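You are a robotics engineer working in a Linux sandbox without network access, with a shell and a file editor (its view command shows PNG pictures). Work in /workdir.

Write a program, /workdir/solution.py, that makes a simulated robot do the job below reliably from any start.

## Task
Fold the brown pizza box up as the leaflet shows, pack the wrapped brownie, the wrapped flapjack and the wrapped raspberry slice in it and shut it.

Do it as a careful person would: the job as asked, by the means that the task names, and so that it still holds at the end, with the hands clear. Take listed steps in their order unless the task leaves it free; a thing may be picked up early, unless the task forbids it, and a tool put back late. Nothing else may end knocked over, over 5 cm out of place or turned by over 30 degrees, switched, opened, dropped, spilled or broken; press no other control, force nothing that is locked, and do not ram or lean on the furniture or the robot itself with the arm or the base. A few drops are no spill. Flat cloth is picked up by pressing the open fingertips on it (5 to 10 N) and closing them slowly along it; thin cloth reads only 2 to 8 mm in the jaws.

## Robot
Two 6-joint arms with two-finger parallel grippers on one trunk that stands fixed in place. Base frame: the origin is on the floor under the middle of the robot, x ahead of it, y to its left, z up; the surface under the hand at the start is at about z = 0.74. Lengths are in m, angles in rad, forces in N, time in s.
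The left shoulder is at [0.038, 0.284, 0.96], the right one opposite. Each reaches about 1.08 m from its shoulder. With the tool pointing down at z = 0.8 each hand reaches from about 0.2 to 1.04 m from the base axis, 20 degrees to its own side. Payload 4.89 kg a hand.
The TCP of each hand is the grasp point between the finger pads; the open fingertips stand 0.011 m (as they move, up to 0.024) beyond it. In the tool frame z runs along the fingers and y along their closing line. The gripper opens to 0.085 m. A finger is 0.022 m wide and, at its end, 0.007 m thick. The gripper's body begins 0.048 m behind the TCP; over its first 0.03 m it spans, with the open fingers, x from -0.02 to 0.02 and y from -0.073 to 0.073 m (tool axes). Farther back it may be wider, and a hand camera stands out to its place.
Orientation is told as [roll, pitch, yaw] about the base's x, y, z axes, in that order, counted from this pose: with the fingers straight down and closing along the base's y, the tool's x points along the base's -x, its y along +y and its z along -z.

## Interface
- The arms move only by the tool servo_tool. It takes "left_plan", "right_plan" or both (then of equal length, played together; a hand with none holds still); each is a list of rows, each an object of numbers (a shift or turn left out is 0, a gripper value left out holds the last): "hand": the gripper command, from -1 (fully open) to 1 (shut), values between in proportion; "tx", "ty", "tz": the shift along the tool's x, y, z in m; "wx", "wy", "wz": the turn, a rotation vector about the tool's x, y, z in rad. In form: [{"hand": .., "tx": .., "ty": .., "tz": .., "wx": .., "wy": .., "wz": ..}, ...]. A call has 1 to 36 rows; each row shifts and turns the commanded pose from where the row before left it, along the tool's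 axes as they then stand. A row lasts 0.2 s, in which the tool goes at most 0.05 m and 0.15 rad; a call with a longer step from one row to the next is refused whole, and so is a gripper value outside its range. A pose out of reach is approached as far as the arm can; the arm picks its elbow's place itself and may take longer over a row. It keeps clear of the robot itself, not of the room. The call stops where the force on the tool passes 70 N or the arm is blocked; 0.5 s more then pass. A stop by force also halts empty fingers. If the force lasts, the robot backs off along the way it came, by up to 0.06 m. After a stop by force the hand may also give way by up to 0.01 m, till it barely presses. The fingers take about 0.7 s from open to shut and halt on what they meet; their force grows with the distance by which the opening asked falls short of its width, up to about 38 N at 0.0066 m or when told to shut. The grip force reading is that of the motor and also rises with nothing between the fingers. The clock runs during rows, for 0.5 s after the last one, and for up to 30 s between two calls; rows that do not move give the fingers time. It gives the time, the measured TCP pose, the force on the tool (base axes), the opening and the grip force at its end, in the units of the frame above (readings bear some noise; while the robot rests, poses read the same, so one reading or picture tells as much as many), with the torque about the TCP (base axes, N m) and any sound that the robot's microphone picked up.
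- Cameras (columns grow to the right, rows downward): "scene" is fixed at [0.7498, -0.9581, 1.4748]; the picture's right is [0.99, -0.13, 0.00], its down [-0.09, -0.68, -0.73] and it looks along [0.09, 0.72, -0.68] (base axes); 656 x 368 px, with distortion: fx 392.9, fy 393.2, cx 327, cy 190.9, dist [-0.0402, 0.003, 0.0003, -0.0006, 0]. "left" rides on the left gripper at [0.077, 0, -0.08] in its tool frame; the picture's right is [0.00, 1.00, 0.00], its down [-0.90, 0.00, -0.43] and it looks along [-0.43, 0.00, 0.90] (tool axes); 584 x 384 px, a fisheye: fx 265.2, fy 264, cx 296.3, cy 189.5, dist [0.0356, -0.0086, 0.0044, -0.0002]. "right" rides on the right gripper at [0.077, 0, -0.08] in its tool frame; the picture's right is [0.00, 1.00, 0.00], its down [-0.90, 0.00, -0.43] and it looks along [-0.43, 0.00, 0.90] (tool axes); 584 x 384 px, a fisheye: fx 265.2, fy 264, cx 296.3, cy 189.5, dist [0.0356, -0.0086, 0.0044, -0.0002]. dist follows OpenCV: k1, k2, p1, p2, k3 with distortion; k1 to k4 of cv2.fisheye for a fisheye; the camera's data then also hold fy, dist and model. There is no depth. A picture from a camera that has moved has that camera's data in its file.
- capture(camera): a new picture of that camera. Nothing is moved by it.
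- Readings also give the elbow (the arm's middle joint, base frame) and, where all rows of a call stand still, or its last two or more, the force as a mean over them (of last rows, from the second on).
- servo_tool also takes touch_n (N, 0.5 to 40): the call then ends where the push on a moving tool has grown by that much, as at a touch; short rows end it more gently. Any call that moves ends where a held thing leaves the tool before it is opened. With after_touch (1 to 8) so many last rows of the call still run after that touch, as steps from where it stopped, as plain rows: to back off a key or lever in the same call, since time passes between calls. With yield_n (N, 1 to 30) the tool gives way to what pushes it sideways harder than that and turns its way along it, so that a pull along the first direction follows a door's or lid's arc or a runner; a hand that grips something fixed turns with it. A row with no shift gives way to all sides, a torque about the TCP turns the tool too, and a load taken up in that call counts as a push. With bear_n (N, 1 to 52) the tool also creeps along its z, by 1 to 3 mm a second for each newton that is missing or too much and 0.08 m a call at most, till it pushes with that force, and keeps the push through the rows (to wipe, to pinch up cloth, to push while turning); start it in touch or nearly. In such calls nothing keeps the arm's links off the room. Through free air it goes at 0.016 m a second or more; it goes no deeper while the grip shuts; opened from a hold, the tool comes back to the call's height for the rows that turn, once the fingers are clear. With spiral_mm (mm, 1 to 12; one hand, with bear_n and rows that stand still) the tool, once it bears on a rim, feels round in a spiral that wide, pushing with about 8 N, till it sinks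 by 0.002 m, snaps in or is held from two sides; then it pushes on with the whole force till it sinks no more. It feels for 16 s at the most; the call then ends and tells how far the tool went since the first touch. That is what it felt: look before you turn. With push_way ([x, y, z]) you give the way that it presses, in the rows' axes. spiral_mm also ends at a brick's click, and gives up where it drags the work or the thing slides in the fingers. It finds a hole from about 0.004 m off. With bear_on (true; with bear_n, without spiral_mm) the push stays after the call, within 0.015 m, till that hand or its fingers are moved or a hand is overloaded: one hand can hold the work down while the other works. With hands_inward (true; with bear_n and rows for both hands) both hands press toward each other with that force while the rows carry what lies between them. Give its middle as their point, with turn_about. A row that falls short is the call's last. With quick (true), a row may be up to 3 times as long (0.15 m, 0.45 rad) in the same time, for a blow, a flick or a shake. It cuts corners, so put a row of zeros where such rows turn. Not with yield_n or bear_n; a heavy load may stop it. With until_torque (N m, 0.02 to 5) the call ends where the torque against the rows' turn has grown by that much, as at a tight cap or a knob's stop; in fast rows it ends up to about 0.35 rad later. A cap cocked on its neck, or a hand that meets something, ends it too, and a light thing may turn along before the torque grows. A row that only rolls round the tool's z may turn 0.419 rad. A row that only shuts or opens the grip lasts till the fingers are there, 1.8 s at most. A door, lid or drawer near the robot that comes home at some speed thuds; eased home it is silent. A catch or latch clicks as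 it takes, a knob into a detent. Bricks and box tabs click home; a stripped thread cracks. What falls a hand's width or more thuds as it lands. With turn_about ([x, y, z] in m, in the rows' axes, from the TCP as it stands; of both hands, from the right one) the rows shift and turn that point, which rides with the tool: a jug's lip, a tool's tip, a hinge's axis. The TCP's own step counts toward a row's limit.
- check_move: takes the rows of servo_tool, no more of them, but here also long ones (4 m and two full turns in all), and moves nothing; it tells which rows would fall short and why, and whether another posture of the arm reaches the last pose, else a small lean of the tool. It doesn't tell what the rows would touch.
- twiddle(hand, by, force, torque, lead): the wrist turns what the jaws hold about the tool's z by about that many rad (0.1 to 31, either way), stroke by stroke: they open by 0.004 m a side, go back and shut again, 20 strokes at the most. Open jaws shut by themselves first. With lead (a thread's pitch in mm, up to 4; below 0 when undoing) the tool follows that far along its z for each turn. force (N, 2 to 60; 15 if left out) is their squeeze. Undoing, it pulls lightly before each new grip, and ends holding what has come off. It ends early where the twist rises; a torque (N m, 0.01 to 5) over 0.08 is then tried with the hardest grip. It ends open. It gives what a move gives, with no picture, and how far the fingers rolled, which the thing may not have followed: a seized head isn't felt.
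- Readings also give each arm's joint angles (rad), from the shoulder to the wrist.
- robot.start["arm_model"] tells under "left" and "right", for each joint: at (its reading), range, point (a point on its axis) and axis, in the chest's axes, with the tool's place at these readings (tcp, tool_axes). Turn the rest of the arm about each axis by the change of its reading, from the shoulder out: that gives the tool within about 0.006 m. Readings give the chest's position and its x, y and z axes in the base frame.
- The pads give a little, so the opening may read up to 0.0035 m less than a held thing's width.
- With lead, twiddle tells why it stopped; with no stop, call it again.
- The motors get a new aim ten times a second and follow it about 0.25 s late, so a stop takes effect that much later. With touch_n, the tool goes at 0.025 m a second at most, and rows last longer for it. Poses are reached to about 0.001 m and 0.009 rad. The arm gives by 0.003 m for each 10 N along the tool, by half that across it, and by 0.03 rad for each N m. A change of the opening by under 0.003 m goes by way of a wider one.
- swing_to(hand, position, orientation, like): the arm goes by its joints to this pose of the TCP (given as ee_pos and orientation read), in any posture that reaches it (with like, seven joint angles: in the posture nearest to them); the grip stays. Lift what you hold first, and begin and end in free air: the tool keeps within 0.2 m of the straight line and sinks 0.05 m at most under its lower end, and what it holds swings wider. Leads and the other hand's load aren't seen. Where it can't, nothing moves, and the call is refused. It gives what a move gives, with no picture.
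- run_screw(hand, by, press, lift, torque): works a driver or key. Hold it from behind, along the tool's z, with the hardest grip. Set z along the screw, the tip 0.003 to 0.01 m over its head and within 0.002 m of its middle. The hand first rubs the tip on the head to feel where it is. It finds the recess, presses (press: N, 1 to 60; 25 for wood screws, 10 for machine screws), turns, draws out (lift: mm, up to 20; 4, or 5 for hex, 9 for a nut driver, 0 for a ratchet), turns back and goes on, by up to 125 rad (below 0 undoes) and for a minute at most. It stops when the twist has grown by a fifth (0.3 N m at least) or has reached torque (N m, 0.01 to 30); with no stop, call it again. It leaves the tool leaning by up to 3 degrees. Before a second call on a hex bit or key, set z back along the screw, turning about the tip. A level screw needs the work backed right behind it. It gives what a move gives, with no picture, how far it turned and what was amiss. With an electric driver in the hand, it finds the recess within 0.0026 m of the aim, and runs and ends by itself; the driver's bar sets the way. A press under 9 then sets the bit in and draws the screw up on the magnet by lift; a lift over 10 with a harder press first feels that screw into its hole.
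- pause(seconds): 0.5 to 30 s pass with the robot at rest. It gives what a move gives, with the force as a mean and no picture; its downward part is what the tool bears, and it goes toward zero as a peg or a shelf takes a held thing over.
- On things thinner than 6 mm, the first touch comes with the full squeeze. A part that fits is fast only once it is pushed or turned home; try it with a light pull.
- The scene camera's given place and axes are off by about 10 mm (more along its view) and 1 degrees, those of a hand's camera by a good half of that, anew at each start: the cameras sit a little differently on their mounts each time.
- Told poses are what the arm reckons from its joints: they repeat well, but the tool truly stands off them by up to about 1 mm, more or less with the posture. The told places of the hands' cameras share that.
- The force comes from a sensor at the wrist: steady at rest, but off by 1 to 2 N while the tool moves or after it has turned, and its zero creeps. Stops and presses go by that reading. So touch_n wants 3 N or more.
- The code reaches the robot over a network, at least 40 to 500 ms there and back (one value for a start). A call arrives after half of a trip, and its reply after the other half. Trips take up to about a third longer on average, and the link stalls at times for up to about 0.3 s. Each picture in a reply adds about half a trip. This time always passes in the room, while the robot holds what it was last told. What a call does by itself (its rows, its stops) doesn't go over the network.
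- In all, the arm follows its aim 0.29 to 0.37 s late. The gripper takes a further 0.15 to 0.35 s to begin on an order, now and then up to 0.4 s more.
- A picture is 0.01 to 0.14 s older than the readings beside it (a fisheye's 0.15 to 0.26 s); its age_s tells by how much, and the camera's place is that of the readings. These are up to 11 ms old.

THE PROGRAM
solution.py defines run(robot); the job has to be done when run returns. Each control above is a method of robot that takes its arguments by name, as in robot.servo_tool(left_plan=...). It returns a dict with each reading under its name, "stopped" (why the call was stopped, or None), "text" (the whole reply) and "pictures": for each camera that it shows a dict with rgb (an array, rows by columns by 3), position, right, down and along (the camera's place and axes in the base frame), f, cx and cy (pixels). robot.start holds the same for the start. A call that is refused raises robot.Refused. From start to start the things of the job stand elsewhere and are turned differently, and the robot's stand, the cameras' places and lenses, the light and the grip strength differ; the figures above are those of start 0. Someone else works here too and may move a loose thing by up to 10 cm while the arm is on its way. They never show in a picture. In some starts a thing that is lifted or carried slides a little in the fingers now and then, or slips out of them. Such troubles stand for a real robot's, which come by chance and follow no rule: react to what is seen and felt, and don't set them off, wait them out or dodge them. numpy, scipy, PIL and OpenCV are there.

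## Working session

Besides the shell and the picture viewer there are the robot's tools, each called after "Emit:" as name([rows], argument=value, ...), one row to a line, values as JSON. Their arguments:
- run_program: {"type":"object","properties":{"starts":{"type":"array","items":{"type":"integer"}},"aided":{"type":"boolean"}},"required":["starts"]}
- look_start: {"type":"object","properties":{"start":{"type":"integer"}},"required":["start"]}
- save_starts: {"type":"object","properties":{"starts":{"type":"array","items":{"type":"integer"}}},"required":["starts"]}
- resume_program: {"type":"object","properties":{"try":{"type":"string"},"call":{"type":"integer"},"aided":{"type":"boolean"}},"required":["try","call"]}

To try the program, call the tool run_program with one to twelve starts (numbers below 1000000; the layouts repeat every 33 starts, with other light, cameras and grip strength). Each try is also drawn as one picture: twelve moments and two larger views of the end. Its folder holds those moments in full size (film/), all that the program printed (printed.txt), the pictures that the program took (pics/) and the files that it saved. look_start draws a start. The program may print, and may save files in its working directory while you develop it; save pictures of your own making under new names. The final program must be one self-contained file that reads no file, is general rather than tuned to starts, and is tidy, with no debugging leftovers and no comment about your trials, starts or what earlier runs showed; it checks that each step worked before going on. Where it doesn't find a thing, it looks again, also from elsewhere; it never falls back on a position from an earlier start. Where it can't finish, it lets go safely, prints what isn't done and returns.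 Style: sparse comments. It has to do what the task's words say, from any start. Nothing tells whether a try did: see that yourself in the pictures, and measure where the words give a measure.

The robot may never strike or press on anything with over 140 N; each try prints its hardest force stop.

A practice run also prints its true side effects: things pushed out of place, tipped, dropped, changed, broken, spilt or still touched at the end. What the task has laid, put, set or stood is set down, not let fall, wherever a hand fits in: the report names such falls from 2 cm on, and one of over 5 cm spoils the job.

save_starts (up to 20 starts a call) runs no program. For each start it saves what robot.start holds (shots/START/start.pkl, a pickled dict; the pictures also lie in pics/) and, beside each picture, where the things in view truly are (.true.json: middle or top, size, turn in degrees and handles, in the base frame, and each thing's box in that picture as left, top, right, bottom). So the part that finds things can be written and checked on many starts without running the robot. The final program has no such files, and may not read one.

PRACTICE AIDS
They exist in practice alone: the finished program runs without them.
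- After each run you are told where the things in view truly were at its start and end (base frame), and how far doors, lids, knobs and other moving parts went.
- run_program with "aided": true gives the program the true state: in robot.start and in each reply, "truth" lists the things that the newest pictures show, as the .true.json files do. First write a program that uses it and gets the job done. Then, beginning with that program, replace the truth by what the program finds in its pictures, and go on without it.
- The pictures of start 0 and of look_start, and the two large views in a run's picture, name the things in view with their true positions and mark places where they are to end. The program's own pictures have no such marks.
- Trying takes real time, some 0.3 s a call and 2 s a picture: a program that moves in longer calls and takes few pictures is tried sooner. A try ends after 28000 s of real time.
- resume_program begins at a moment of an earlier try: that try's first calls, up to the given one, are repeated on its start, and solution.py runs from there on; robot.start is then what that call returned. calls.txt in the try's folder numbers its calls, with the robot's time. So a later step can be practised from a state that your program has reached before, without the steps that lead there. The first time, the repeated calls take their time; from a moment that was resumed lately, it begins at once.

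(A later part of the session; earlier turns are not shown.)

```bash
cd /workdir && cat dev/core.py dev/model.py
```

```text
"""Folds the pizza box, packs the three bars in it and shuts it."""
import re

import cv2
import numpy as np
from scipy.optimize import least_squares
from scipy.spatial import cKDTree
from scipy.spatial.transform import Rotation

MM = 1e-3
UP = np.array([0.0, 0.0, 1.0])
HANDS = ("left", "right")
OUTWARD = {"left": 1, "right": -1}
DOWN = np.diag([-1.0, 1.0, -1.0])
SHIFT, TURN = ("tx", "ty", "tz"), ("wx", "wy", "wz")
OPEN = 85.2


class Trouble(Exception):
    """A step that could not be done."""


def spin(vector):
    return Rotation.from_rotvec(vector).as_matrix()


def unit(degrees):
    a = np.radians(degrees)
    return np.array([np.cos(a), np.sin(a)])


def direction(vector):
    return float(np.degrees(np.arctan2(vector[1], vector[0])))


def wrap(degrees, period=360.0):
    return (degrees + period / 2) % period - period / 2


def attitude(camera, lean=(0.0, 0.0)):
    """Tool axes: fingers down, the camera toward that bearing, the top leaning so many degrees to x and y."""
    tilt = spin(np.radians([-lean[1], lean[0], 0.0]))
    return tilt @ spin(UP * np.radians(camera - 180.0)) @ DOWN


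def bearings(axes):
    """The inverse of attitude."""
    top = -axes[:, 2]
    level = np.hypot(top[0], top[1])
    lean = np.degrees(np.arctan2(level, top[2])) * top[:2] / max(level, 1e-9)
    side = spin(np.radians([lean[1], -lean[0], 0.0])) @ axes[:, 0]
    return direction(side) % 360.0, lean


def finger_reach(gap):
    """How far the fingertips stand beyond the TCP at an opening, in mm."""
    return float(np.interp(gap, [0, 8, 21, 32, 43, 54, 64, 75, OPEN],
                           [24.1, 24.6, 24.3, 23.6, 22.4, 20.5, 18.2, 15.0, 11.1]))


def grip_command(gap):
    return float(np.interp(gap, [0, 7.7, 21.3, 43.2, 64.4, OPEN], [1, 0.8, 0.5, 0, -0.5, -1]))


class Frame:
    """A place and heading on the table; its points are in mm."""

    def __init__(self, x, y, heading, z):
        self.origin, self.heading = np.array([x, y, z], float), float(heading)
        self.axes = spin(UP * np.radians(heading))

    def world(self, point):
        return self.origin + MM * np.asarray(point, float) @ self.axes.T

    def local(self, point):
        return (np.asarray(point) - self.origin) @ self.axes / MM

    def shifted(self, dx, dy, dz=0.0):
        x, y, z = self.world([dx, dy, dz])
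        return Frame(x, y, self.heading, z)

    def toward(self, other, share):
        x, y, z = self.origin + share * (other.origin - self.origin)
        return Frame(x, y, self.heading + share * (other.heading - self.heading), z)

    def apart(self, other):
        return np.linalg.norm((other.origin - self.origin)[:2]) / MM

    def moved(self, other):
        """About how far the rim of the tray goes from this pose to the other."""
        return self.apart(other) + 2 * abs(wrap(other.heading - self.heading))

    def pose(self, point, camera, lean=(0.0, 0.0), gap=0.0, pad=(0.0, 0.0)):
        """The hand with its fingertips' middle at the point, or with the tip of the pad that lies toward `pad`."""
        axes = self.axes @ attitude(camera, lean)
        side = np.sign(np.round((self.axes @ [*pad, 0.0]) @ axes[:, 1], 6))
        return self.world(point) - MM * axes @ [0.0, side * gap / 2, finger_reach(gap)], axes, gap


class Arms:
    """Turns poses into servo rows and keeps track of the commanded poses."""

    def __init__(self, robot):
        self.robot, self.reply = robot, robot.start
        self.aim = {hand: self.pose(hand) for hand in HANDS}
        self.gap = {hand: OPEN for hand in HANDS}
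        self.bearing, self.clicks = set(), 0

    def pose(self, hand):
        turn = Rotation.from_euler("xyz", self.reply[hand + "_orientation"]).as_matrix()
        return np.array(self.reply[hand + "_ee_pos"]), turn @ DOWN

    def tip(self, hand):
        place, axes = self.pose(hand)
        return place + MM * finger_reach(self.width(hand)) * axes[:, 2]

    def take(self, reply):
        self.reply = reply
        self.clicks += sum(line.count("click") for line in reply["text"].splitlines() if line.startswith("heard"))

    def force(self, hand):
        return np.array(self.reply[hand + "_ft_force"])

    def width(self, hand):
        return self.reply[hand + "_grip_width"] / MM

    def rows(self, hand, way, step, turn):
        """The rows through the poses, and for each the index of the pose that it leads to."""
        place, axes = self.aim[hand]
        rows, legs = [], []
        for leg, (goal, goal_axes, gap) in enumerate(way):
            twist = Rotation.from_matrix(axes.T @ goal_axes).as_rotvec()
            count = int(np.ceil(max(np.linalg.norm(goal - place) / step, np.linalg.norm(twist) / turn, 1e-6)))
            for _ in range(count):
                row = dict(zip(SHIFT + TURN, map(float, [*(axes.T @ (goal - place) / count), *(twist / count)])))
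                if gap is not None and gap != self.gap[hand]:
                    row["hand"], self.gap[hand] = grip_command(gap), gap
                rows.append(row)
                legs.append(leg)
                axes = axes @ spin(twist / count)
            place = goal
        return rows, legs

    def send(self, hand, rows, **options):
        self.take(self.robot.servo_tool(**{hand + "_plan": rows}, **options))
        self.bearing.discard(hand)
        place, axes = self.aim[hand]
        for row in rows:
            place = place + axes @ [row.get(key, 0.0) for key in SHIFT]
            axes = axes @ spin([row.get(key, 0.0) for key in TURN])
        self.aim[hand] = place, axes
        if self.reply["stopped"]:
            self.aim[hand], self.gap[hand] = self.pose(hand), None
        return not self.reply["stopped"]

    def follow(self, hand, way, step=0.045, turn=0.14, slips=4, **options):
        """Go through the poses, also where something slips from the fingers; False if stopped otherwise."""
        rows, legs = self.rows(hand, way, step, turn)
        for first in range(0, len(rows), 36):
            if not self.send(hand, rows[first:first + 36], **options):
                slip = re.search(r"row (\d+).*left the tool", self.reply["stopped"])
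                if not (slip and slips):
                    return False
                leg = legs[min(first + int(slip[1]), len(legs)) - 1]
                return self.follow(hand, way[leg:], step, turn, slips - 1, **options)
        return True

    def together(self, ways):
        """The hands through their poses at once, a row for each."""
        plans = {hand + "_plan": self.rows(hand, way, 1, 1)[0] for hand, way in ways.items()}
        self.take(self.robot.servo_tool(**plans))
        for hand in ways:
            self.aim[hand] = self.pose(hand)
            self.bearing.add(hand)

    def shift(self, hand, by, gap=None, **options):
        place, axes = self.aim[hand]
        return self.follow(hand, [(place + np.asarray(by), axes, gap)], **options)

    def settle(self, hand):
        """In free air: take the pose as read for the commanded one."""
        self.send(hand, [{}, {}])
        self.aim[hand] = self.pose(hand)

    def grip(self, hand, gap):
        self.gap[hand] = gap
        self.send(hand, [{"hand": grip_command(gap)}, {}, {}])

    def wait(self, seconds):
        self.take(self.robot.pause(seconds=seconds))

    def lower(self, hand, pose, newtons=8, step=0.005):
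        """Gently down to the pose; gives by how many mm a touch stopped the hand short of it."""
        self.follow(hand, [pose], step=step, touch_n=newtons)
        return (self.pose(hand)[0][2] - pose[0][2]) / MM

    def bear(self, hand, newtons, way=None, **options):
        """Press down, and keep pressing along the way, or with none while the other hand works."""
        down = (self.aim[hand][1].T @ -UP).tolist()
        if way:
            self.follow(hand, way, bear_n=newtons, push_way=down, **options)
        else:
            self.send(hand, [{}] * 6, bear_n=newtons, bear_on=True, push_way=down)
        self.aim[hand] = self.pose(hand)
        self.bearing.add(hand)

    def relief(self):
        """A step back toward the robot if the last call was at the end of the arm's reach."""
        return np.array([-0.025 * ("out of reach" in self.reply["text"]), 0.0, 0.0])

    def rise(self, hand, height):
        """Straight up till the TCP is at least that high."""
        bore = hand in self.bearing
        climb = height - self.aim[hand][0][2]
        if climb > 0.002 and not self.shift(hand, UP * climb):
            self.shift(hand, UP * (height - self.aim[hand][0][2]) + self.relief())
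        if bore:
            self.settle(hand)

    def travel(self, hand, pose, height):
        """Up to that height, across without winding up the wrist, and down to the pose."""
        goal, goal_axes, gap = pose
        if hand in self.bearing:
            self.rise(hand, height)
        back = np.zeros(3)
        for _ in range(3):
            place, axes = self.aim[hand]
            start = np.array([*place[:2], max(place[2], height)]) + back
            end = np.array([*goal[:2], max(goal[2], height)])
            (camera, lean), (goal_camera, goal_lean) = bearings(axes), bearings(goal_axes)
            swing = np.hypot(goal_camera - camera, np.linalg.norm(goal_lean - lean))
            count = int(np.ceil(max(np.linalg.norm(end - start) / 0.044, swing / 7.5, 1)))
            way = [(start, axes, None)]
            for u in np.linspace(0, 1, count + 1)[1:]:
                way.append((start + u * (end - start),
                            attitude(camera + u * (goal_camera - camera), lean + u * (goal_lean - lean)), gap))
            if self.follow(hand, way + [pose]):
                miss = np.linalg.norm(self.pose(hand)[0] - goal)
                if 0.0008 < miss < 0.006:
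                    self.aim[hand] = self.pose(hand)[0], self.aim[hand][1]
                    self.follow(hand, [pose])
                if np.linalg.norm(self.pose(hand)[0] - goal) < 0.002:
                    return
            elif np.linalg.norm(self.force(hand)) > 15:
                break
            back = self.relief()
            self.settle(hand)
        raise Trouble(f"the {hand} hand did not get to {np.round(goal, 3)}")


# The blank in mm, from the middle of its floor: y runs to the front wall, z up from the table.
CARD = 3.0
SIDE_X, END_Y, EAR_Y, WALL, INNER_Y, FRONT_EDGE = 91.5, 96.5, 93.2, 51.1, 154.2, 203.6
LID_BACK, LID_FRONT, WING_X, WING, FLAP = 147.6, 330.6, 87.0, 43.7, 44.7
BAR = np.array([112.0, 40.0, 22.0])
SLOTS = {"brownie": 45.0, "flapjack": -7.0, "raspberry slice": -59.0}
# The least and the most brightness, warmth and redness, as logs relative to the table.
WRAPPERS = {"brownie": ((-3.0, 0.08, 0.02), (-0.3, 1.8, 0.32)),
            "flapjack": ((-1.4, 0.6, -1.1), (0.6, 1.9, -0.26)),
            "raspberry slice": ((-1.2, 0.1, 0.27), (0.6, 1.0, 1.0)),
            "label": ((-0.6, -0.2, -0.1), (0.9, 0.24, 0.1))}


def strip(y0, half0, y1, half1):
    return [(-half0, y0), (half0, y0), (half1, y1), (-half1, y1)]


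def layout():
    """Each panel's parent, the way it extends from its hinge, and its outline, which begins on the hinge."""
    panels = {
        "floor": (None, (0, 1), strip(-END_Y, SIDE_X, END_Y, SIDE_X)),
        "front": ("floor", (0, 1), strip(END_Y, SIDE_X, END_Y + WALL, SIDE_X)),
        "top": ("front", (0, 1), strip(END_Y + WALL, 89.4, INNER_Y, 89.4)),
        "inner": ("top", (0, 1), strip(INNER_Y, 89.4, FRONT_EDGE, 86.3)),
        "back": ("floor", (0, -1), strip(-END_Y, SIDE_X, -LID_BACK, SIDE_X)),
        "lid": ("back", (0, -1), strip(-LID_BACK, 88.5, -LID_FRONT, 88.5)),
        "flap": ("lid", (0, -1), strip(-LID_FRONT, 83.2, -LID_FRONT - FLAP, 71))}
    side = [(SIDE_X, -EAR_Y), (143.1, -EAR_Y), (143.1, EAR_Y), (SIDE_X, EAR_Y)]
    ear = [(93.9, EAR_Y), (141.2, EAR_Y), (141.2, 133), (131, 153.2), (93.9, 153.2)]
    tab = [(33, FRONT_EDGE), (67, FRONT_EDGE), (66, FRONT_EDGE + 3), (34, FRONT_EDGE + 3)]
    wing = [(WING_X, -152.5), (109, -164.5), (WING_X + WING, -200), (WING_X + WING, -309.5), (WING_X, -326)]
    for sx in (-1, 1):
        panels["side", sx] = "floor", (sx, 0), np.multiply(side, (sx, 1))
        panels["tab", sx] = "inner", (0, 1), np.multiply(tab, (sx, 1))
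        panels["wing", sx] = "lid", (sx, 0), np.multiply(wing, (sx, 1))
        for sy in (-1, 1):
            panels["ear", sx, sy] = ("side", sx), (0, sy), np.multiply(ear, (sx, sy))
    return {name: (parent, np.array(out, float), np.array(outline, float))
            for name, (parent, out, outline) in panels.items()}


PANELS = layout()


def grid(low, high, step, z=0.0):
    x, y = np.meshgrid(np.arange(low[0], high[0], step), np.arange(low[1], high[1], step))
    return np.stack([x, y, np.full(x.shape, z, float)], -1)


def patch(low, high, step=6.0):
    """Points all over a rectangle, its rim included."""
    x, y = (np.linspace(a, b, int((b - a) / step) + 2) for a, b in zip(low, high))
    return np.array([(a, b, 0.0) for a in x for b in y])


def folded(name, flat, angles, face=0.0):
    """Where points of a panel lie with the hinges at these angles; face -1 is the outer one, 1 the inner."""
    points = np.column_stack([flat, np.full(len(flat), face * CARD / 2)])
    while name != "floor":
        parent, out, outline = PANELS[name]
        hinge = np.array([*outline[0], 0.0])
        points = hinge + (points - hinge) @ spin(np.radians(angles.get(name, 0.0)) * np.cross([*out, 0.0], UP)).T
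        name = parent
    return points + UP * CARD / 2


def card_points(angles):
    """Points all over the box."""
    parts = []
    for name, (_, _, outline) in PANELS.items():
        flat = patch(outline.min(0), outline.max(0))[:, :2]
        inside = [cv2.pointPolygonTest(np.float32(outline), tuple(point), True) > -1 for point in flat]
        parts.append(folded(name, flat[inside], angles))
    return np.vstack(parts)


def cast(eye, points):
    """Where the lines of sight through the points meet the table."""
    return eye[:2] + (points[:, :2] - eye[:2]) * (eye[2] / np.maximum(eye[2] - points[:, 2:], eye[2] / 4))


def shadow(eye, name, angles):
    return np.vstack([cast(eye, folded(name, PANELS[name][2], angles, face)) for face in (-1, 1)])


def cover(eye, angles, corner, step, shape):
    """A map of the table that the box hides from the eye."""
    hidden = np.zeros(shape, np.uint8)
    for name in PANELS:
        corners = np.int32((shadow(eye, name, angles) - corner) / step * 16)
        cv2.fillConvexPoly(hidden, cv2.convexHull(corners), 1, shift=4)
    return hidden


def rim(name, step):
    """Points round a panel's outline, and the outline's way at each."""
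    outline, flat, way = PANELS[name][2], [], []
    for a, b in zip(outline, np.roll(outline, -1, 0)):
        length = np.linalg.norm(b - a)
        for s in np.arange(4, length - 3, step):
            flat.append(a + (b - a) * s / length)
            way.append((b - a) / length)
    return np.array(flat), np.array(way)


def silhouette(eye, angles, doubts):
    """The box's outline from the eye: points, their tangents, casts on the table, normals there and doubts."""
    parts = []
    for name in PANELS:
        flat, way = rim(name, 7)
        middle = folded(name, flat, angles)
        tangent, half = folded(name, flat + way, angles) - middle, folded(name, flat, angles, 1) - middle
        shade = cast(eye, middle)
        normal = (cast(eye, middle + tangent) - shade) @ [[0, 1], [-1, 0]]
        normal /= np.linalg.norm(normal, axis=1, keepdims=True) + 1e-9
        normal *= np.sign(np.sum(normal * (shade - shadow(eye, name, angles).mean(0)), 1, keepdims=True))
        points = middle + half * np.sign(np.sum(normal * (cast(eye, middle + half) - shade), 1, keepdims=True))
        doubt = np.where(middle[:, 2] < 0.7 * eye[2], 0.0, np.inf)
        for hinge, by in doubts.items():
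            moved = folded(name, flat, {**angles, hinge: angles.get(hinge, 0.0) + by})
            doubt = np.hypot(doubt, np.sum(normal * (cast(eye, moved) - shade), 1))
        parts.append((points, tangent, cast(eye, points), normal, doubt))
    points, tangent, shade, normal, doubt = map(np.concatenate, zip(*parts))
    hidden, free = cover(eye, angles, -700, 1.0, (1400, 1400)), doubt < 8
    for off in (2.5, 7):
        column, row = np.clip(np.int32(shade + off * normal + 700.5), 0, 1399).T
        free &= hidden[row, column] == 0
    return points[free], tangent[free], shade[free], normal[free], doubt[free]
```

```bash
cd /workdir && cat dev/sight.py dev/scene.py
```

```text
class Table:
    """The table's height, the x of its near edge and the y of its left end."""

    def __init__(self):
        self.height, self.near, self.end = 0.74, 0.0, 1.0

    def inset(self, points):
        """How far in mm the points keep from the edges."""
        return np.minimum(points[..., 0] - self.near, self.end - points[..., 1]) / MM


class Camera:
    """What is learnt of a hand's camera: how far it sits off its told place (mm, degrees) and the table's colour."""

    def __init__(self):
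        self.mount, self.white = np.zeros(6), None


def tones_of(rgb):
    red, green, blue = np.moveaxis(rgb + 1e-3, -1, 0)
    return np.log(np.stack([(red + green + blue) / 3, red / green, green / blue], -1))


def warmth_of(tones):
    return tones[..., 1] + tones[..., 2]


def likeness(tones, name):
    (low, high), traits = WRAPPERS[name], cv2.blur(tones, (3, 3)) @ [[1, 0, 0], [0, 1, 1], [0, 1, -1]]
    return np.clip(0.5 + np.min(np.minimum(traits - low, high - traits) / [0.2, 0.08, 0.04], -1), 0, 1)


class View:
    """A hand camera's picture. Its tones (brightness, red to green, green to blue) are logs relative to the table."""

    def __init__(self, picture, camera, table):
        self.picture, self.camera, self.table = picture, camera, table
        self.rgb = picture["rgb"].astype(np.float32) + 2
        spots = grid((0.68, -0.6), (0.92, 0.35), 0.005, table.height)
        if camera.white is None:
            tones = self.plan(spots).reshape(-1, 3)
            tones = tones[tones[:, 0] > np.percentile(tones[:, 0], 90) - 0.5]
            light, red, green = np.median(tones[warmth_of(tones) < np.percentile(warmth_of(tones), 10) + 0.1], 0)
            colour = np.exp([red, 0, -green])
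            camera.white = colour / colour.mean() * np.exp(light)
        self.rgb /= camera.white
        tones = self.plan(spots)
        grey = tones[(np.abs(warmth_of(tones)) < 0.1) & (tones[..., 0] > -0.7), 0]
        if len(grey) > 100:
            self.rgb /= np.exp(np.median(grey))

    def eye(self, mount=None):
        mount = self.camera.mount if mount is None else mount
        axes = np.array([self.picture[key] for key in ("right", "down", "along")])
        return self.picture["position"] + MM * mount[:3] @ axes, spin(np.radians(mount[3:])) @ axes

    def pixels(self, points, mount=None):
        eye, axes = self.eye(mount)
        lens, rays = self.picture, (points - eye) @ axes.T
        radius = np.linalg.norm(rays[..., :2], axis=-1, keepdims=True) + 1e-12
        angle = np.minimum(np.arctan2(radius, rays[..., 2:]), 1.5)
        bent = angle * np.polyval([*lens["dist"][3::-1], 1.0], angle ** 2)
        return rays[..., :2] / radius * bent * [lens["f"], lens["fy"]] + [lens["cx"], lens["cy"]]

    def crossing(self, points, ahead):
        """The pixels of points on an edge, and the way across it there."""
        at = self.pixels(points)
        across = (self.pixels(ahead) - at) @ [[0, 1], [-1, 0]]
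        return at, across / (np.linalg.norm(across, axis=1, keepdims=True) + 1e-9)

    def read(self, pixels):
        return cv2.remap(self.rgb, pixels.astype(np.float32), None, cv2.INTER_LINEAR)

    def plan(self, points):
        """The tones at a grid of points."""
        return tones_of(self.read(self.pixels(points)))

    def card(self, points):
        """1 for card and -1 for none at a grid of points; 0 where it is too dark, or may be the floor."""
        tones = self.plan(points)
        card = np.clip((warmth_of(tones) - 0.24) / 0.15, -1, self.table.inset(points) > 5)
        return card * (tones[..., 0] > -0.9)


def response(evidence, points, weights, heading, step):
    """The weighted sum of a map over a pattern of points (mm), for each place of the pattern."""
    cells = np.round(points[:, :2] @ spin(UP * np.radians(heading))[:2, :2].T * MM / step).astype(int)
    size = np.abs(cells).max(initial=1)
    kernel = np.zeros((2 * size + 1, 2 * size + 1), np.float32)
    np.add.at(kernel, (cells[:, 1] + size, cells[:, 0] + size), weights)
    return cv2.filter2D(evidence.astype(np.float32), -1, kernel, borderType=cv2.BORDER_CONSTANT)


def table_edges(view):
    """The x of the table's near edge and the y of its left end."""
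    def strongest(cells):
        smooth = cv2.blur(view.plan(cells), (5, 1))
        jump = np.abs(np.roll(smooth, 3, 1) - np.roll(smooth, -3, 1)) @ [0.3, 1, 1]
        clear = (np.abs(np.roll(smooth, -4, 1)) @ [0.1, 1, 1] < 0.12) & (np.roll(smooth, 4, 1)[..., 0] > -2)
        return cells[0, 8 + np.argmax(np.median(jump * clear, 0)[8:-8])]

    near = strongest(grid((0.48, 0.0), (0.76, 0.34), 0.002, view.table.height))[0]
    cells = grid((near + 0.01, 0.28), (near + 0.3, 0.64), 0.002, view.table.height)
    return near, strongest(cells.transpose(1, 0, 2)[:, ::-1])[1]


def search_box(views, near, angles, doubts, reach, turn):
    """The pose within that reach (m) and turn of a guess at which card lies inside the outline and table outside."""
    step = 0.005
    cells = grid(near.origin - reach - 0.42, near.origin + reach + 0.42, step, near.origin[2])
    inside = np.abs(cells - near.origin).max(-1) < reach
    layers = []
    for view in views:
        _, _, shade, normal, _ = silhouette(near.local(view.eye()[0]), angles, doubts)
        layers.append((view.card(cells), np.vstack([shade - 9 * normal, shade + 9 * normal]),
                       np.repeat([1.0, -1.0], len(shade))))
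    best = -np.inf, near
    for heading in near.heading + np.arange(-turn, turn + 1, 3):
        score = np.where(inside, sum(response(*layer, heading, step) for layer in layers), -np.inf)
        if score.max() > best[0]:
            x, y, z = cells.reshape(-1, 3)[score.argmax()]
            best = score.max(), Frame(x, y, wrap(heading), z)
    return best[1]


def trace(view, box, angles, doubts, reach):
    """Looks for the card's edge within reach (mm) of the expected outline; also gives the normals where none is."""
    points, tangent, shade, normal, doubt = silhouette(box.local(view.eye()[0]), angles, doubts)
    at, across = view.crossing(box.world(points), box.world(points + tangent))
    scale = np.sum(across * (view.pixels(box.world(np.pad(shade + normal, ((0, 0), (0, 1))))) - at), 1)
    across, scale = across * np.sign(scale)[:, None], np.abs(scale)
    offsets = np.arange(-32, 33)
    rgb = view.read(at[:, None] + offsets[:, None] * across[:, None])
    step = cv2.filter2D(rgb[..., 0] - rgb[..., 2], -1, np.float32([[1, 2, 2, 0, -2, -2, -1]]) / 5)
    tones = tones_of(cv2.blur(rgb, (3, 1)))
    inner, outer = np.roll(tones, 4, 1), np.roll(tones, -4, 1)
    lit = (inner[..., 0] > -1.3) & (outer[..., 0] > -0.9) & (scale > 0.15)[:, None]
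    edge = (np.abs(warmth_of(inner) - 0.52) < 0.27) & (warmth_of(inner - outer) > 0.2)
    near = np.abs(offsets) <= np.clip((reach + 2 * doubt) * scale, 2, 26)[:, None]
    peak = (step >= np.roll(step, 1, 1)) & (step > np.roll(step, -1, 1))
    strength = step * (near & lit & peak & edge)
    rows, best = np.arange(len(at)), strength.argmax(1)
    before, top, after = (step[rows, np.clip(best + i, 0, 64)] for i in (-1, 0, 1))
    shift = offsets[best] + 0.6 + 0.5 * (before - after) / np.minimum(before - 2 * top + after, -1e-6)
    found = strength.max(1) > 0.04
    parts = points, at + shift[:, None] * across, across, np.hypot(0.6, (0.6 + doubt) * scale), normal
    plain = view.table.inset(box.world(np.pad(shade + 6 * normal, ((0, 0), (0, 1))))) > 3
    return [part[found] for part in parts], normal[lit[:, 32] & plain & ~found]


def fit_box(views, box, angles, doubts, reaches=(10, 4, 2.5), cameras=()):
    """Refines the box's pose and the mounts of these cameras.
    Also gives the matched share of the outline, lengthwise or crosswise, whichever is less, and the pose's spread."""
    def moved(values):
        return Frame(*(box.origin[:2] + MM * values[:2]), box.heading + values[2], box.origin[2])

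    def misses(values):
        frame, mounts = moved(values), dict(zip(cameras, values[3:].reshape(-1, 6)))
        errors = [np.sum((view.pixels(frame.world(points), mounts.get(view.camera)) - target) * across, 1) / spread
                  for view, ((points, target, across, spread, _), _) in zip(views, traces)]
        return np.concatenate(errors + [values / slack])

    slack = np.array([50, 50, 20] + [5, 5, 12, 0.6, 0.6, 0.6] * len(cameras))
    for reach in reaches:
        traces = [trace(view, box, angles, doubts, reach) for view in views]
        start = np.concatenate([np.zeros(3)] + [camera.mount for camera in cameras])
        fit = least_squares(misses, start, loss="cauchy", f_scale=max(1.0, reach / 3))
        box = moved(fit.x)
        for camera, mount in zip(cameras, fit.x[3:].reshape(-1, 6)):
            camera.mount = mount
    found = np.vstack([parts[-1] for parts, _ in traces]) ** 2
    good = found[np.abs(fit.fun[:-len(slack)]) < 2].sum(0)
    seen = found.sum(0) + sum((missing ** 2).sum(0) for _, missing in traces)
    spread = np.sqrt(np.diag(np.linalg.inv(fit.jac.T @ fit.jac + 1e-6 * np.eye(len(slack)))))[:3] * [1, 1, 2]
    return box, np.min((good + 3) / (seen + 6)), spread.max()


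def hinge_angle(view, box, angles, hinge, candidates):
    """The angle at which the box best covers the card that is seen, and that panel's rim shows."""
    cells, (flat, way) = grid((-320, -480), (320, 340), 2.0), rim(hinge, 3)
    card, eye = view.card(box.world(cells)), box.local(view.eye()[0])

    def score(angle):
        tried = {**angles, hinge: angle}
        at, across = view.crossing(*(box.world(folded(hinge, points, tried)) for points in (flat, flat + way)))
        light = tones_of(view.read(at[:, None] + np.arange(-6, 7)[:, None] * across[:, None]))[..., 0]
        contrast = np.minimum(np.abs(light[:, 4:-2] - light[:, 2:-4]).max(1), 0.4) * (light[:, ::12].min(1) > -1.5)
        covered = np.sum(card * cover(eye, tried, cells[0, 0, :2], 2.0, card.shape))
        return covered + 1500 * contrast.mean() - 0.5 * abs(angle - angles.get(hinge, 0.0))

    return float(max(candidates, key=score))


def search_bar(view, name, low, high):
    """The place with that bar's colour at both ends of a white label and none round it; also how well it matches."""
    step, table = 0.003, view.table.height
    cells = grid(np.subtract(low, 0.08), np.add(high, 0.08), step, table + BAR[2] * MM)
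    tones = view.plan(cells)
    colour, label = likeness(tones, name), likeness(tones, "label")
    end, middle, ring = patch((27, -15), (51, 15)), patch((-15, -15), (15, 15)), patch((-68, -32), (68, 32))
    ring = ring[np.any(np.abs(ring[:, :2]) >= (68, 32), 1)]
    best = -np.inf, None
    for heading in range(0, 180, 9):
        one, other, between, around = (response(evidence, points, 1 / len(points), heading, step) for evidence, points
                                       in ((colour, end), (colour, -end), (label, middle), (colour, ring)))
        score = np.minimum(np.minimum(one, other), 1.5 * between) - around
        if score.max() > best[0]:
            best = score.max(), Frame(*cells.reshape(-1, 3)[score.argmax(), :2], heading, table)
    return best


def fit_bar(view, name, bar):
    """Refines a bar's pose by the middles of its two coloured ends, which lie a little under its top."""
    cells = grid((-72, -38), (73, 39), 1.0, BAR[2] - 4)
    for _ in range(2):
        colour = cv2.GaussianBlur(likeness(view.plan(bar.world(cells)), name), (0, 0), 1.5) > 0.35
        ends = [cells[colour & (side * cells[..., 0] > 12)] for side in (-1, 1)]
        if min(map(len, ends)) < 300:
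            break
        one, other = (bar.world(end.mean(0)) for end in ends)
        bar = Frame(*(one + other)[:2] / 2, direction(other - one), bar.origin[2])
    return bar


# Where a hand overlooks the table from: x, y, height, and its lean.
OVERVIEWS = {"left": [(0.70, 0.18, 0.29, (-8, 0)), (0.88, 0.10, 0.26, (-22, 7)), (0.72, -0.02, 0.25, (-5, 15))],
             "right": [(0.70, -0.28, 0.29, (-4, 0)), (0.82, -0.25, 0.26, (-15, -5)), (0.66, -0.42, 0.29, (0, -10))]}


class Scene:
    """Keeps track of the table, the box and the bars through the hands' cameras."""

    def __init__(self, robot):
        self.robot, self.arms = robot, Arms(robot)
        self.cameras = {hand: Camera() for hand in HANDS}
        self.table = Table()
        self.box, self.angles, self.doubts = None, {}, {}
        self.bars, self.packed, self.held = {}, [], None

    def air(self, mm=130):
        return self.table.height + mm * MM

    def expect(self, hinge, angle, doubt):
        self.angles[hinge], self.doubts[hinge] = angle, doubt

    def look(self, *hands):
        self.arms.wait(0.5)
        pictures = [self.robot.capture(camera=hand)["pictures"][hand] for hand in hands]
        return [View(picture, self.cameras[hand], self.table) for hand, picture in zip(hands, pictures)]

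    def go(self, hand, x, y, height, lean=(0, 0), camera=180):
        pose = np.array([x, y, self.table.height + height]), attitude(camera, lean), OPEN
        self.arms.travel(hand, pose, self.air(170))

    def park(self, hand):
        self.go(hand, 0.62, 0.40 * OUTWARD[hand], 0.26)

    def inmost(self):
        """The hands, that one first which is farther from its own side."""
        return sorted(HANDS, key=lambda hand: OUTWARD[hand] * self.arms.aim[hand][0][1])

    def part(self):
        for hand in self.inmost():
            self.park(hand)

    def overlook(self, hand, index):
        self.go(hand, *OVERVIEWS[hand][index])
        return self.look(hand)[0]

    def watch(self, hand, y=None):
        """Stand by over that hand's end of the tray, with the box in sight."""
        side = OUTWARD[hand]
        pose = self.box.pose((0, 165 * side if y is None else y, 190), 180 - 90 * side, gap=OPEN)
        self.arms.travel(hand, pose, self.air(150))

    def match(self, views, guess, reach=0.0, turn=45):
        if reach:
            guess = search_box(views, guess, self.angles, self.doubts, reach, turn)
        box, share, spread = fit_box(views, guess, self.angles, self.doubts)
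        return box if share > 0.45 and spread < 2 else None

    def check(self, slack=12):
        """Brings the box's pose up to date from where the hands are; it must not have moved by more than the slack."""
        views, was = self.look(*HANDS), self.box
        box = self.match(views, was) or self.match(views, was, 0.13)
        if box is None:
            raise Trouble("the box is not in sight")
        self.box = box
        if was.moved(box) > slack:
            raise Trouble("the box has moved")
        return dict(zip(HANDS, views))

    def measure(self, view, hinge, low, high):
        """Takes a hinge's angle from the pictures."""
        self.angles[hinge] = hinge_angle(view, self.box, self.angles, hinge, np.arange(low, high + 1, 3))
        return self.angles[hinge]

    def spot(self, view, names, near=None):
        """Notes the bars that the view shows, on all the table or near a place; gives their names."""
        whole = (self.table.near, -0.3), (1.15, self.table.end)
        area, seen = whole if near is None else (near[:2] - 0.12, near[:2] + 0.12), set()
        for name in names:
            score, bar = search_bar(view, name, *area)
            if score > (0.6 if near is None else 0.5):
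                self.bars[name] = fit_bar(view, name, bar)
                seen.add(name)
        return seen

    def find_bars(self, names):
        missing = set(names)
        for hand, index in (("left", 0), ("left", 1), ("right", 0), ("left", 2), ("right", 1)):
            if hand == "right":
                self.park("left")
            elif index == 2:
                self.park("right")
            missing -= self.spot(self.overlook(hand, index), missing)
            if not missing:
                return
        raise Trouble("not found: the " + " and the ".join(sorted(missing)))

    def find_box(self):
        for index in range(3):
            views = [self.overlook(hand, index) for hand in self.inmost()]
            for reach, turn in ((0.0, 0), (0.25, 45), (0.25, 180)):
                box = self.match(views, self.box, reach, turn)
                if box:
                    self.box = box
                    return
        raise Trouble("the box was not found")

    def feel_table(self):
        spot = Frame(*self.box.origin[:2], 0, self.table.height)
        self.arms.travel("right", spot.pose((0, 0, 20), 180), self.air())
        self.arms.lower("right", spot.pose((0, 0, -12), 180), 5, 0.002)
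        height = self.arms.tip("right")[2] - (CARD - 0.6) * MM
        self.arms.rise("right", self.air())
        self.arms.settle("right")
        if abs(height - self.table.height) > 0.01:
            raise Trouble("the blank is not where it was seen")
        self.table.height = self.box.origin[2] = height

    def survey(self):
        """Finds the table and the flat blank, and learns from its outline how the cameras sit."""
        cameras, views = list(self.cameras.values()), []
        for index in range(3):
            views += [self.overlook(hand, index) for hand in ("right", "left")]
            self.table.near, self.table.end = table_edges(views[1])
            guess = search_box(views, Frame(0.8, -0.15, 0, self.table.height), {}, {}, 0.3, 180)
            self.box, share, _ = fit_box(views, guess, {}, {}, (20, 10, 5), cameras)
            if share > 0.5:
                break
        else:
            raise Trouble("the blank was not found")
        self.feel_table()
        x, y, _ = self.box.world((0, -85, 0))
        self.park("left")
        for camera, height, dy in ((90, 0.16, 0.05), (180, 0.22, 0.0), (270, 0.19, -0.03)):
            self.go("right", x - 0.01, y + dy, height, camera=camera)
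            views += self.look("right")
        self.park("right")
        for camera, height, lean in ((180, 0.19, 10), (90, 0.21, 0), (20, 0.16, 10)):
            self.go("left", x - 0.02, max(y + 0.24, -0.06), height, (0, lean), camera)
            views += self.look("left")
        self.box = fit_box(views, self.box, {}, {}, (10, 5, 2.5, 2.5), cameras)[0]
        if min(fit_box([view], self.box, {}, {}, (3,))[1] for view in (views[0], views[-2])) < 0.5:
            raise Trouble("the blank has moved")
        self.table.near, self.table.end = table_edges(views[1])
```

```bash
cd /workdir && cat dev/handle.py
```

```text
SHOULDER = np.array([0.06, 0.42])
REACH = 0.885
BAR_POINTS = patch(-BAR[:2] / 2, BAR[:2] / 2)
GRIP_HEIGHT = 10.0
# Card creeps under dragging fingers, so they go this much farther.
CREEP = 1.18


def stretch(point):
    """How far out the left arm has to reach."""
    return np.linalg.norm(np.asarray(point)[..., :2] - SHOULDER, axis=-1)


def clearance(tree, points):
    """The least distance in mm from each set of points to those in the tree."""
    return np.minimum(tree.query(points[..., :2], distance_upper_bound=0.06)[0], 0.06).min(-1) / MM


class Handling:
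    """Moves the bars with the left hand and slides the box with both."""

    def __init__(self, scene):
        self.scene, self.arms = scene, scene.arms
        self.swept = []

    def obstacles(self, name, poses=(), above=-1.0):
        """The other bars, and what is over that height of the box as it stands and at these poses."""
        scene = self.scene
        card = card_points(scene.angles)
        parts = [bar.world(BAR_POINTS) for other, bar in scene.bars.items() if other != name]
        parts += [pose.world(card[card[:, 2] > above]) for pose in [scene.box, *poses]]
        return cKDTree(np.vstack(parts + [np.zeros(3)])[:, :2])

    def carry_height(self):
        return 70.0 if self.scene.angles else 38.0

    def best_grasp(self, name):
        """Where along the bar, and how far open, the fingers have most room; None if they have none."""
        bar, tree, best = self.scene.bars[name], self.obstacles(name, above=6), (1.5, None)
        for along in (0, -14, 14, -28, 28):
            for gap in (64, 56, 50):
                finger = patch((along - 11, gap / 2), (along + 11, gap / 2 + 9), 4)
                room = clearance(tree, bar.world(np.vstack([finger, finger * [1, -1, 1]])))
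                score = min(room, (gap - BAR[1]) / 2) - 0.1 * abs(along)
                if score > best[0] and stretch(bar.world((along, 0, 0))) < REACH:
                    best = score, (along, gap)
        return best[1]

    def draw(self, name):
        """Press on a bar and slide it to where it can be gripped."""
        scene, arms = self.scene, self.arms
        bar, tree = scene.bars[name], self.obstacles(name)
        points, best = bar.world(BAR_POINTS), (-np.inf, None)
        for bearing in range(0, 360, 10):
            steps = np.outer(np.arange(0.01, 0.36, 0.01), [*unit(bearing), 0])
            moved = points + steps[:, None]
            room = np.minimum(clearance(tree, moved), scene.table.inset(moved).min(-1))
            tight = np.cumsum(np.maximum(10 - room, 0))
            beyond = np.maximum(stretch(bar.origin + steps) - REACH + 0.03, 0) / MM
            score = np.minimum(room, 25) - 0.5 * tight - beyond - 0.06 * np.linalg.norm(steps, axis=1) / MM
            if score.max() > best[0]:
                best = score.max(), steps[score.argmax()]
        spots = bar.world([(-30, 0, BAR[2]), (0, 0, BAR[2]), (30, 0, BAR[2])])
        spot = spots[np.argmin(stretch(spots) if stretch(bar.origin) > 1.0 else [1, 0, 1])]
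        lean = np.interp(stretch(spot), [0.87, 0.97, 1.0, 1.03, 1.05], [0, 20, 30, 40, 46])
        inward = direction(SHOULDER - spot[:2]) % 360
        corner = 11 * np.array([*-unit(inward) * unit(lean)[0] * min(lean / 10, 1), unit(lean)[1]])
        pose = lambda z: Frame(*spot[:2], 0, spot[2]).pose(corner + UP * z, inward, lean * unit(inward))
        arms.travel("left", pose(45 if scene.angles else 25), scene.air(110))
        if abs(arms.lower("left", pose(-10), 6) - 10) < 8:
            place, axes = arms.aim["left"]
            arms.bear("left", 10, [(place, axes, None)] * 3 + [(place + best[1], axes, None)], step=0.01)
        arms.rise("left", scene.air(110))
        arms.settle("left")
        scene.go("left", *(bar.origin + best[1])[:2] - [0.03, 0], 0.2, (-12, 0))
        if not scene.spot(scene.look("left")[0], [name]):
            scene.find_bars([name])

    def pick(self, name):
        scene, arms = self.scene, self.arms
        for _ in range(8):
            bar, grasp = scene.bars[name], self.best_grasp(name)
            if grasp is None:
                self.draw(name)
                continue
            turn = 180 + wrap(bar.heading, 180) - bar.heading
            arms.travel("left", bar.pose((grasp[0], 0, 85), turn, gap=grasp[1]), scene.air(110))
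            view = scene.look("left")[0]
            if not scene.spot(view, [name], bar.origin):
                scene.find_bars([name])
                continue
            scene.spot(view, set(scene.bars) - {name, *scene.packed}, bar.origin)
            grasp = self.best_grasp(name)
            if grasp is None or bar.apart(scene.bars[name]) > 20:
                continue
            bar, (along, gap) = scene.bars[name], grasp
            turn = bearings(arms.aim["left"][1])[0] - bar.heading
            turn = 180 * round(turn / 180)
            base = CARD if self.in_tray(bar) else 0.0
            arms.travel("left", bar.pose((along, 0, 62 if scene.angles else 34), turn, gap=gap), scene.air(50))
            if arms.lower("left", (*bar.pose((along, 0, base + GRIP_HEIGHT), turn, gap=BAR[1])[:2], gap)) < 4:
                arms.grip("left", 33)
                if arms.width("left") < 35:
                    arms.grip("left", 15)
                if 18 < arms.width("left") < 46:
                    scene.held = name, along * round(np.cos(np.radians(turn - 180))), arms.width("left")
                    return
                arms.grip("left", gap)
            arms.rise("left", scene.air(110))
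            arms.settle("left")
        raise Trouble(f"the {name} could not be picked up")

    def in_tray(self, bar):
        return "top" in self.scene.angles and bool(np.all(np.abs(self.scene.box.local(bar.origin)[:2]) < SIDE_X))

    def hand_over(self, place, height):
        """The hand's pose that has the held bar's bottom so high over that place."""
        _, along, width = self.scene.held
        return *place.pose((along, 0, GRIP_HEIGHT + height), 180, gap=width)[:2], None

    def carry(self, place):
        name, _, width = self.scene.held
        pose = self.hand_over(place, self.carry_height())
        self.arms.travel("left", pose, pose[0][2])
        if self.arms.width("left") < width - 3:
            self.scene.held = None
            raise Trouble(f"the {name} slipped out of the fingers")

    def set_down(self, place, gap):
        """Lower the held bar till it stands, and let go."""
        scene, arms = self.scene, self.arms
        name, _, width = scene.held
        short = arms.lower("left", self.hand_over(place, -4), 6) - 4
        if arms.width("left") < width - 3:
            scene.held = None
            raise Trouble(f"the {name} slipped out of the fingers")
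        if short > 16:
            arms.rise("left", self.hand_over(place, self.carry_height())[0][2])
            raise Trouble(f"something is in the way of the {name}")
        arms.grip("left", gap)
        scene.held, scene.bars[name] = None, place
        arms.rise("left", scene.air(110))
        arms.settle("left")

    def put_aside(self):
        """Set the held bar down on a free spot of the table."""
        table, name = self.scene.table, self.scene.held[0]
        tree, best = self.obstacles(name, self.swept), (-np.inf, None)
        spots = grid((table.near + 0.03, 0.0), (0.96, table.end - 0.02), 0.01, table.height).reshape(-1, 3)
        spots = spots[stretch(spots) < REACH - 0.02]
        way = np.linalg.norm((spots - self.arms.pose("left")[0])[:, :2], axis=1) / MM
        for heading in (0, -45, 45, -90):
            points = spots[:, None] + Frame(0, 0, heading, 0).world(patch(-BAR[:2] / 2, BAR[:2] / 2, 12))
            room = np.minimum(np.minimum(clearance(tree, points) - 10, table.inset(points).min(-1)), 25)
            score = room - 0.01 * way + 0.02 * (spots[:, 1] - spots[:, 0]) / MM
            if score.max() > best[0]:
                best = score.max(), Frame(*spots[score.argmax(), :2], heading, table.height)
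        self.carry(best[1])
        self.set_down(best[1], 56)

    def legs(self, goal):
        """The box's poses on its way there. A big turn swings the lid over the robot's side, where there is room,
        with the lid's hinge kept on the table: hanging over, it would catch on the edge."""
        box, near = self.scene.box, self.scene.table.near
        goal = Frame(*goal.origin[:2], box.heading + 270 - (box.heading - 90) % 360, goal.origin[2])
        if abs(goal.heading - box.heading) < 60:
            return [box, goal]
        pivot = near + 0.205, np.interp(near, [0.58, 0.68], [-0.14, 0.0])
        before, after = (Frame(*pivot, pose.heading, goal.origin[2]) for pose in (box, goal))
        return [box, before, after, goal] if box.apart(before) > 22 else [box, after, goal]

    def clear(self, legs):
        """Move the bars out of the way of the box and of the fingers round it; tells whether any was."""
        scene, card, moved = self.scene, card_points(self.scene.angles), False
        self.swept = [a.toward(b, u) for a, b in zip(legs, legs[1:])
                      for u in np.linspace(0, 1, 2 + int(a.apart(b) / 25 + abs(a.heading - b.heading) / 8))]
        trees = [cKDTree(pose.world(card)[:, :2]) for pose in self.swept]
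        loose = [name for name, bar in scene.bars.items() if not self.in_tray(bar)]
        for name in sorted(loose, key=lambda name: stretch(scene.bars[name].origin)):
            room = [clearance(tree, scene.bars[name].world(BAR_POINTS)) for tree in trees]
            if room[-1] < 22 or min(room) < min(10, room[0] - 1):
                scene.park("right")
                self.pick(name)
                self.put_aside()
                moved = True
        return moved

    def presses(self, path):
        """Where the hands can press well inside the flat card all along the path: both far apart, or else one."""
        scene, card = self.scene, card_points(self.scene.angles)
        spots, ring = grid((-110, -330), (111, 180), 22, CARD).reshape(-1, 3), 28 * unit(np.arange(0, 360, 30)).T
        spots = spots[cKDTree(card[card[:, 2] < CARD, :2]).query(spots[:, None, :2] + ring)[0].max(1) < 5]
        tracks = np.stack([pose.world(spots) for pose in path], 1)
        free = (clearance(self.obstacles(None, above=8), tracks[:, :1]) > 28) & (scene.table.inset(tracks).min(1) > 10)
        free &= np.linalg.norm(tracks[:, -1] - tracks[:, 0], axis=1) < 0.14
        left, right = (np.flatnonzero(free & (stretch(tracks * [1, side, 1]).max(1) < 0.895)) for side in (1, -1))
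        cost = 0.1 * np.linalg.norm(spots, axis=1)
        apart = (tracks[left, None, :, 1] - tracks[right, :, 1]).min(-1) / MM
        if apart.max(initial=0) > 110:
            score = np.where(apart > 110, np.minimum(apart, 460) - cost[left, None] - cost[right], -np.inf)
            i, j = np.unravel_index(score.argmax(), score.shape)
            return {"right": spots[right[j]], "left": spots[left[i]]}
        options = [(cost[i], hand, i) for hand, ones in zip(HANDS, (left, right)) for i in ones]
        if not options:
            raise Trouble("no flat card can be reached")
        _, hand, i = min(options)
        return {hand: spots[i]}

    def stage(self, goal):
        """As much of the way as both hands can take the box in one go, and where they press for it."""
        box = self.scene.box
        way = box.apart(goal) + 2.5 * abs(goal.heading - box.heading)
        for share in np.array([1.0, 0.6, 0.3, 1.0]) * 110 / max(way, 110):
            spots = self.presses([box.toward(goal, u) for u in np.linspace(0, CREEP * share, 7)])
            if len(spots) > 1:
                break
        return box.toward(goal, share), spots

    def slide(self, goal):
        """Press on the card with the shut fingers and take it toward that pose."""
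        scene, arms = self.scene, self.arms
        goal, spots = self.stage(goal)

        def tips(hand, box, z):
            spot, side = Frame(*box.world(spots[hand])[:2], 0, box.origin[2]), OUTWARD[hand]
            return spot.pose((0, 0, z), 180 - 90 * side, (0, 15 * side))

        scene.part()
        for hand in spots:
            arms.travel(hand, tips(hand, scene.box, 110), scene.air(110))
        scene.check(20)
        start, low = scene.box, {}
        goal.heading = start.heading + wrap(goal.heading - start.heading)
        for hand in spots:
            arms.follow(hand, [tips(hand, start, 25)])
            low[hand] = arms.lower(hand, tips(hand, start, 0), 5) - 5
            if low[hand] > 5:
                raise Trouble("something is in the way on the box")
        path = [start.toward(goal, CREEP * u) for u in [0, 0, 0, *np.linspace(0, 1, 28), 1, 1]]
        arms.together({hand: [*(tips(hand, box, low[hand]) for box in path), tips(hand, path[-1], 20)]
                       for hand in spots})
        for hand in spots:
            arms.rise(hand, scene.air(110))
        scene.box = Frame(*goal.origin[:2], wrap((goal if len(spots) > 1 else start).heading), goal.origin[2])

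    def arrange(self, y):
        """Bring the box square before the robot, at that y, with room round it."""
        scene = self.scene
        goal = Frame(np.clip(scene.table.near + 0.078, 0.735, 0.755), y, 0, scene.table.height)
        stalls = 0
        for rounds in range(20):
            was, askew = scene.box, abs(scene.box.heading)
            placed = (was.apart(goal) < 22 and was.origin[0] + 0.0025 * askew < 0.778
                      and askew < (4 if rounds and not stalls else 6.5))
            legs = [was] * 2 if placed else self.legs(goal)
            cleared = self.clear(legs)
            if not cleared:
                if placed:
                    return
                self.slide(legs[1])
            scene.find_box()
            stalls += not cleared and was.moved(scene.box) < 5
            if stalls > 2:
                break
        raise Trouble("the box could not be moved into place")

    def pack(self, name):
        scene = self.scene
        scene.watch("right", -200)
        self.pick(name)
        slot = lambda: scene.box.shifted(0, SLOTS[name], CARD)
        self.carry(slot())
        scene.check(30)
        self.carry(slot())
        self.set_down(slot(), 47)
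        self.arms.travel("left", scene.box.pose((0, SLOTS[name], 130), 180, gap=OPEN), scene.air(110))
        if not scene.spot(scene.look("left")[0], [name], scene.box.origin):
            raise Trouble(f"the {name} is not seen in the tray")
        x, y, _ = np.abs(slot().local(scene.bars[name].world(BAR_POINTS))).max(0) - BAR / 2
        if x > 22 or y > 9:
            raise Trouble(f"the {name} lies askew")
        scene.packed.append(name)
```

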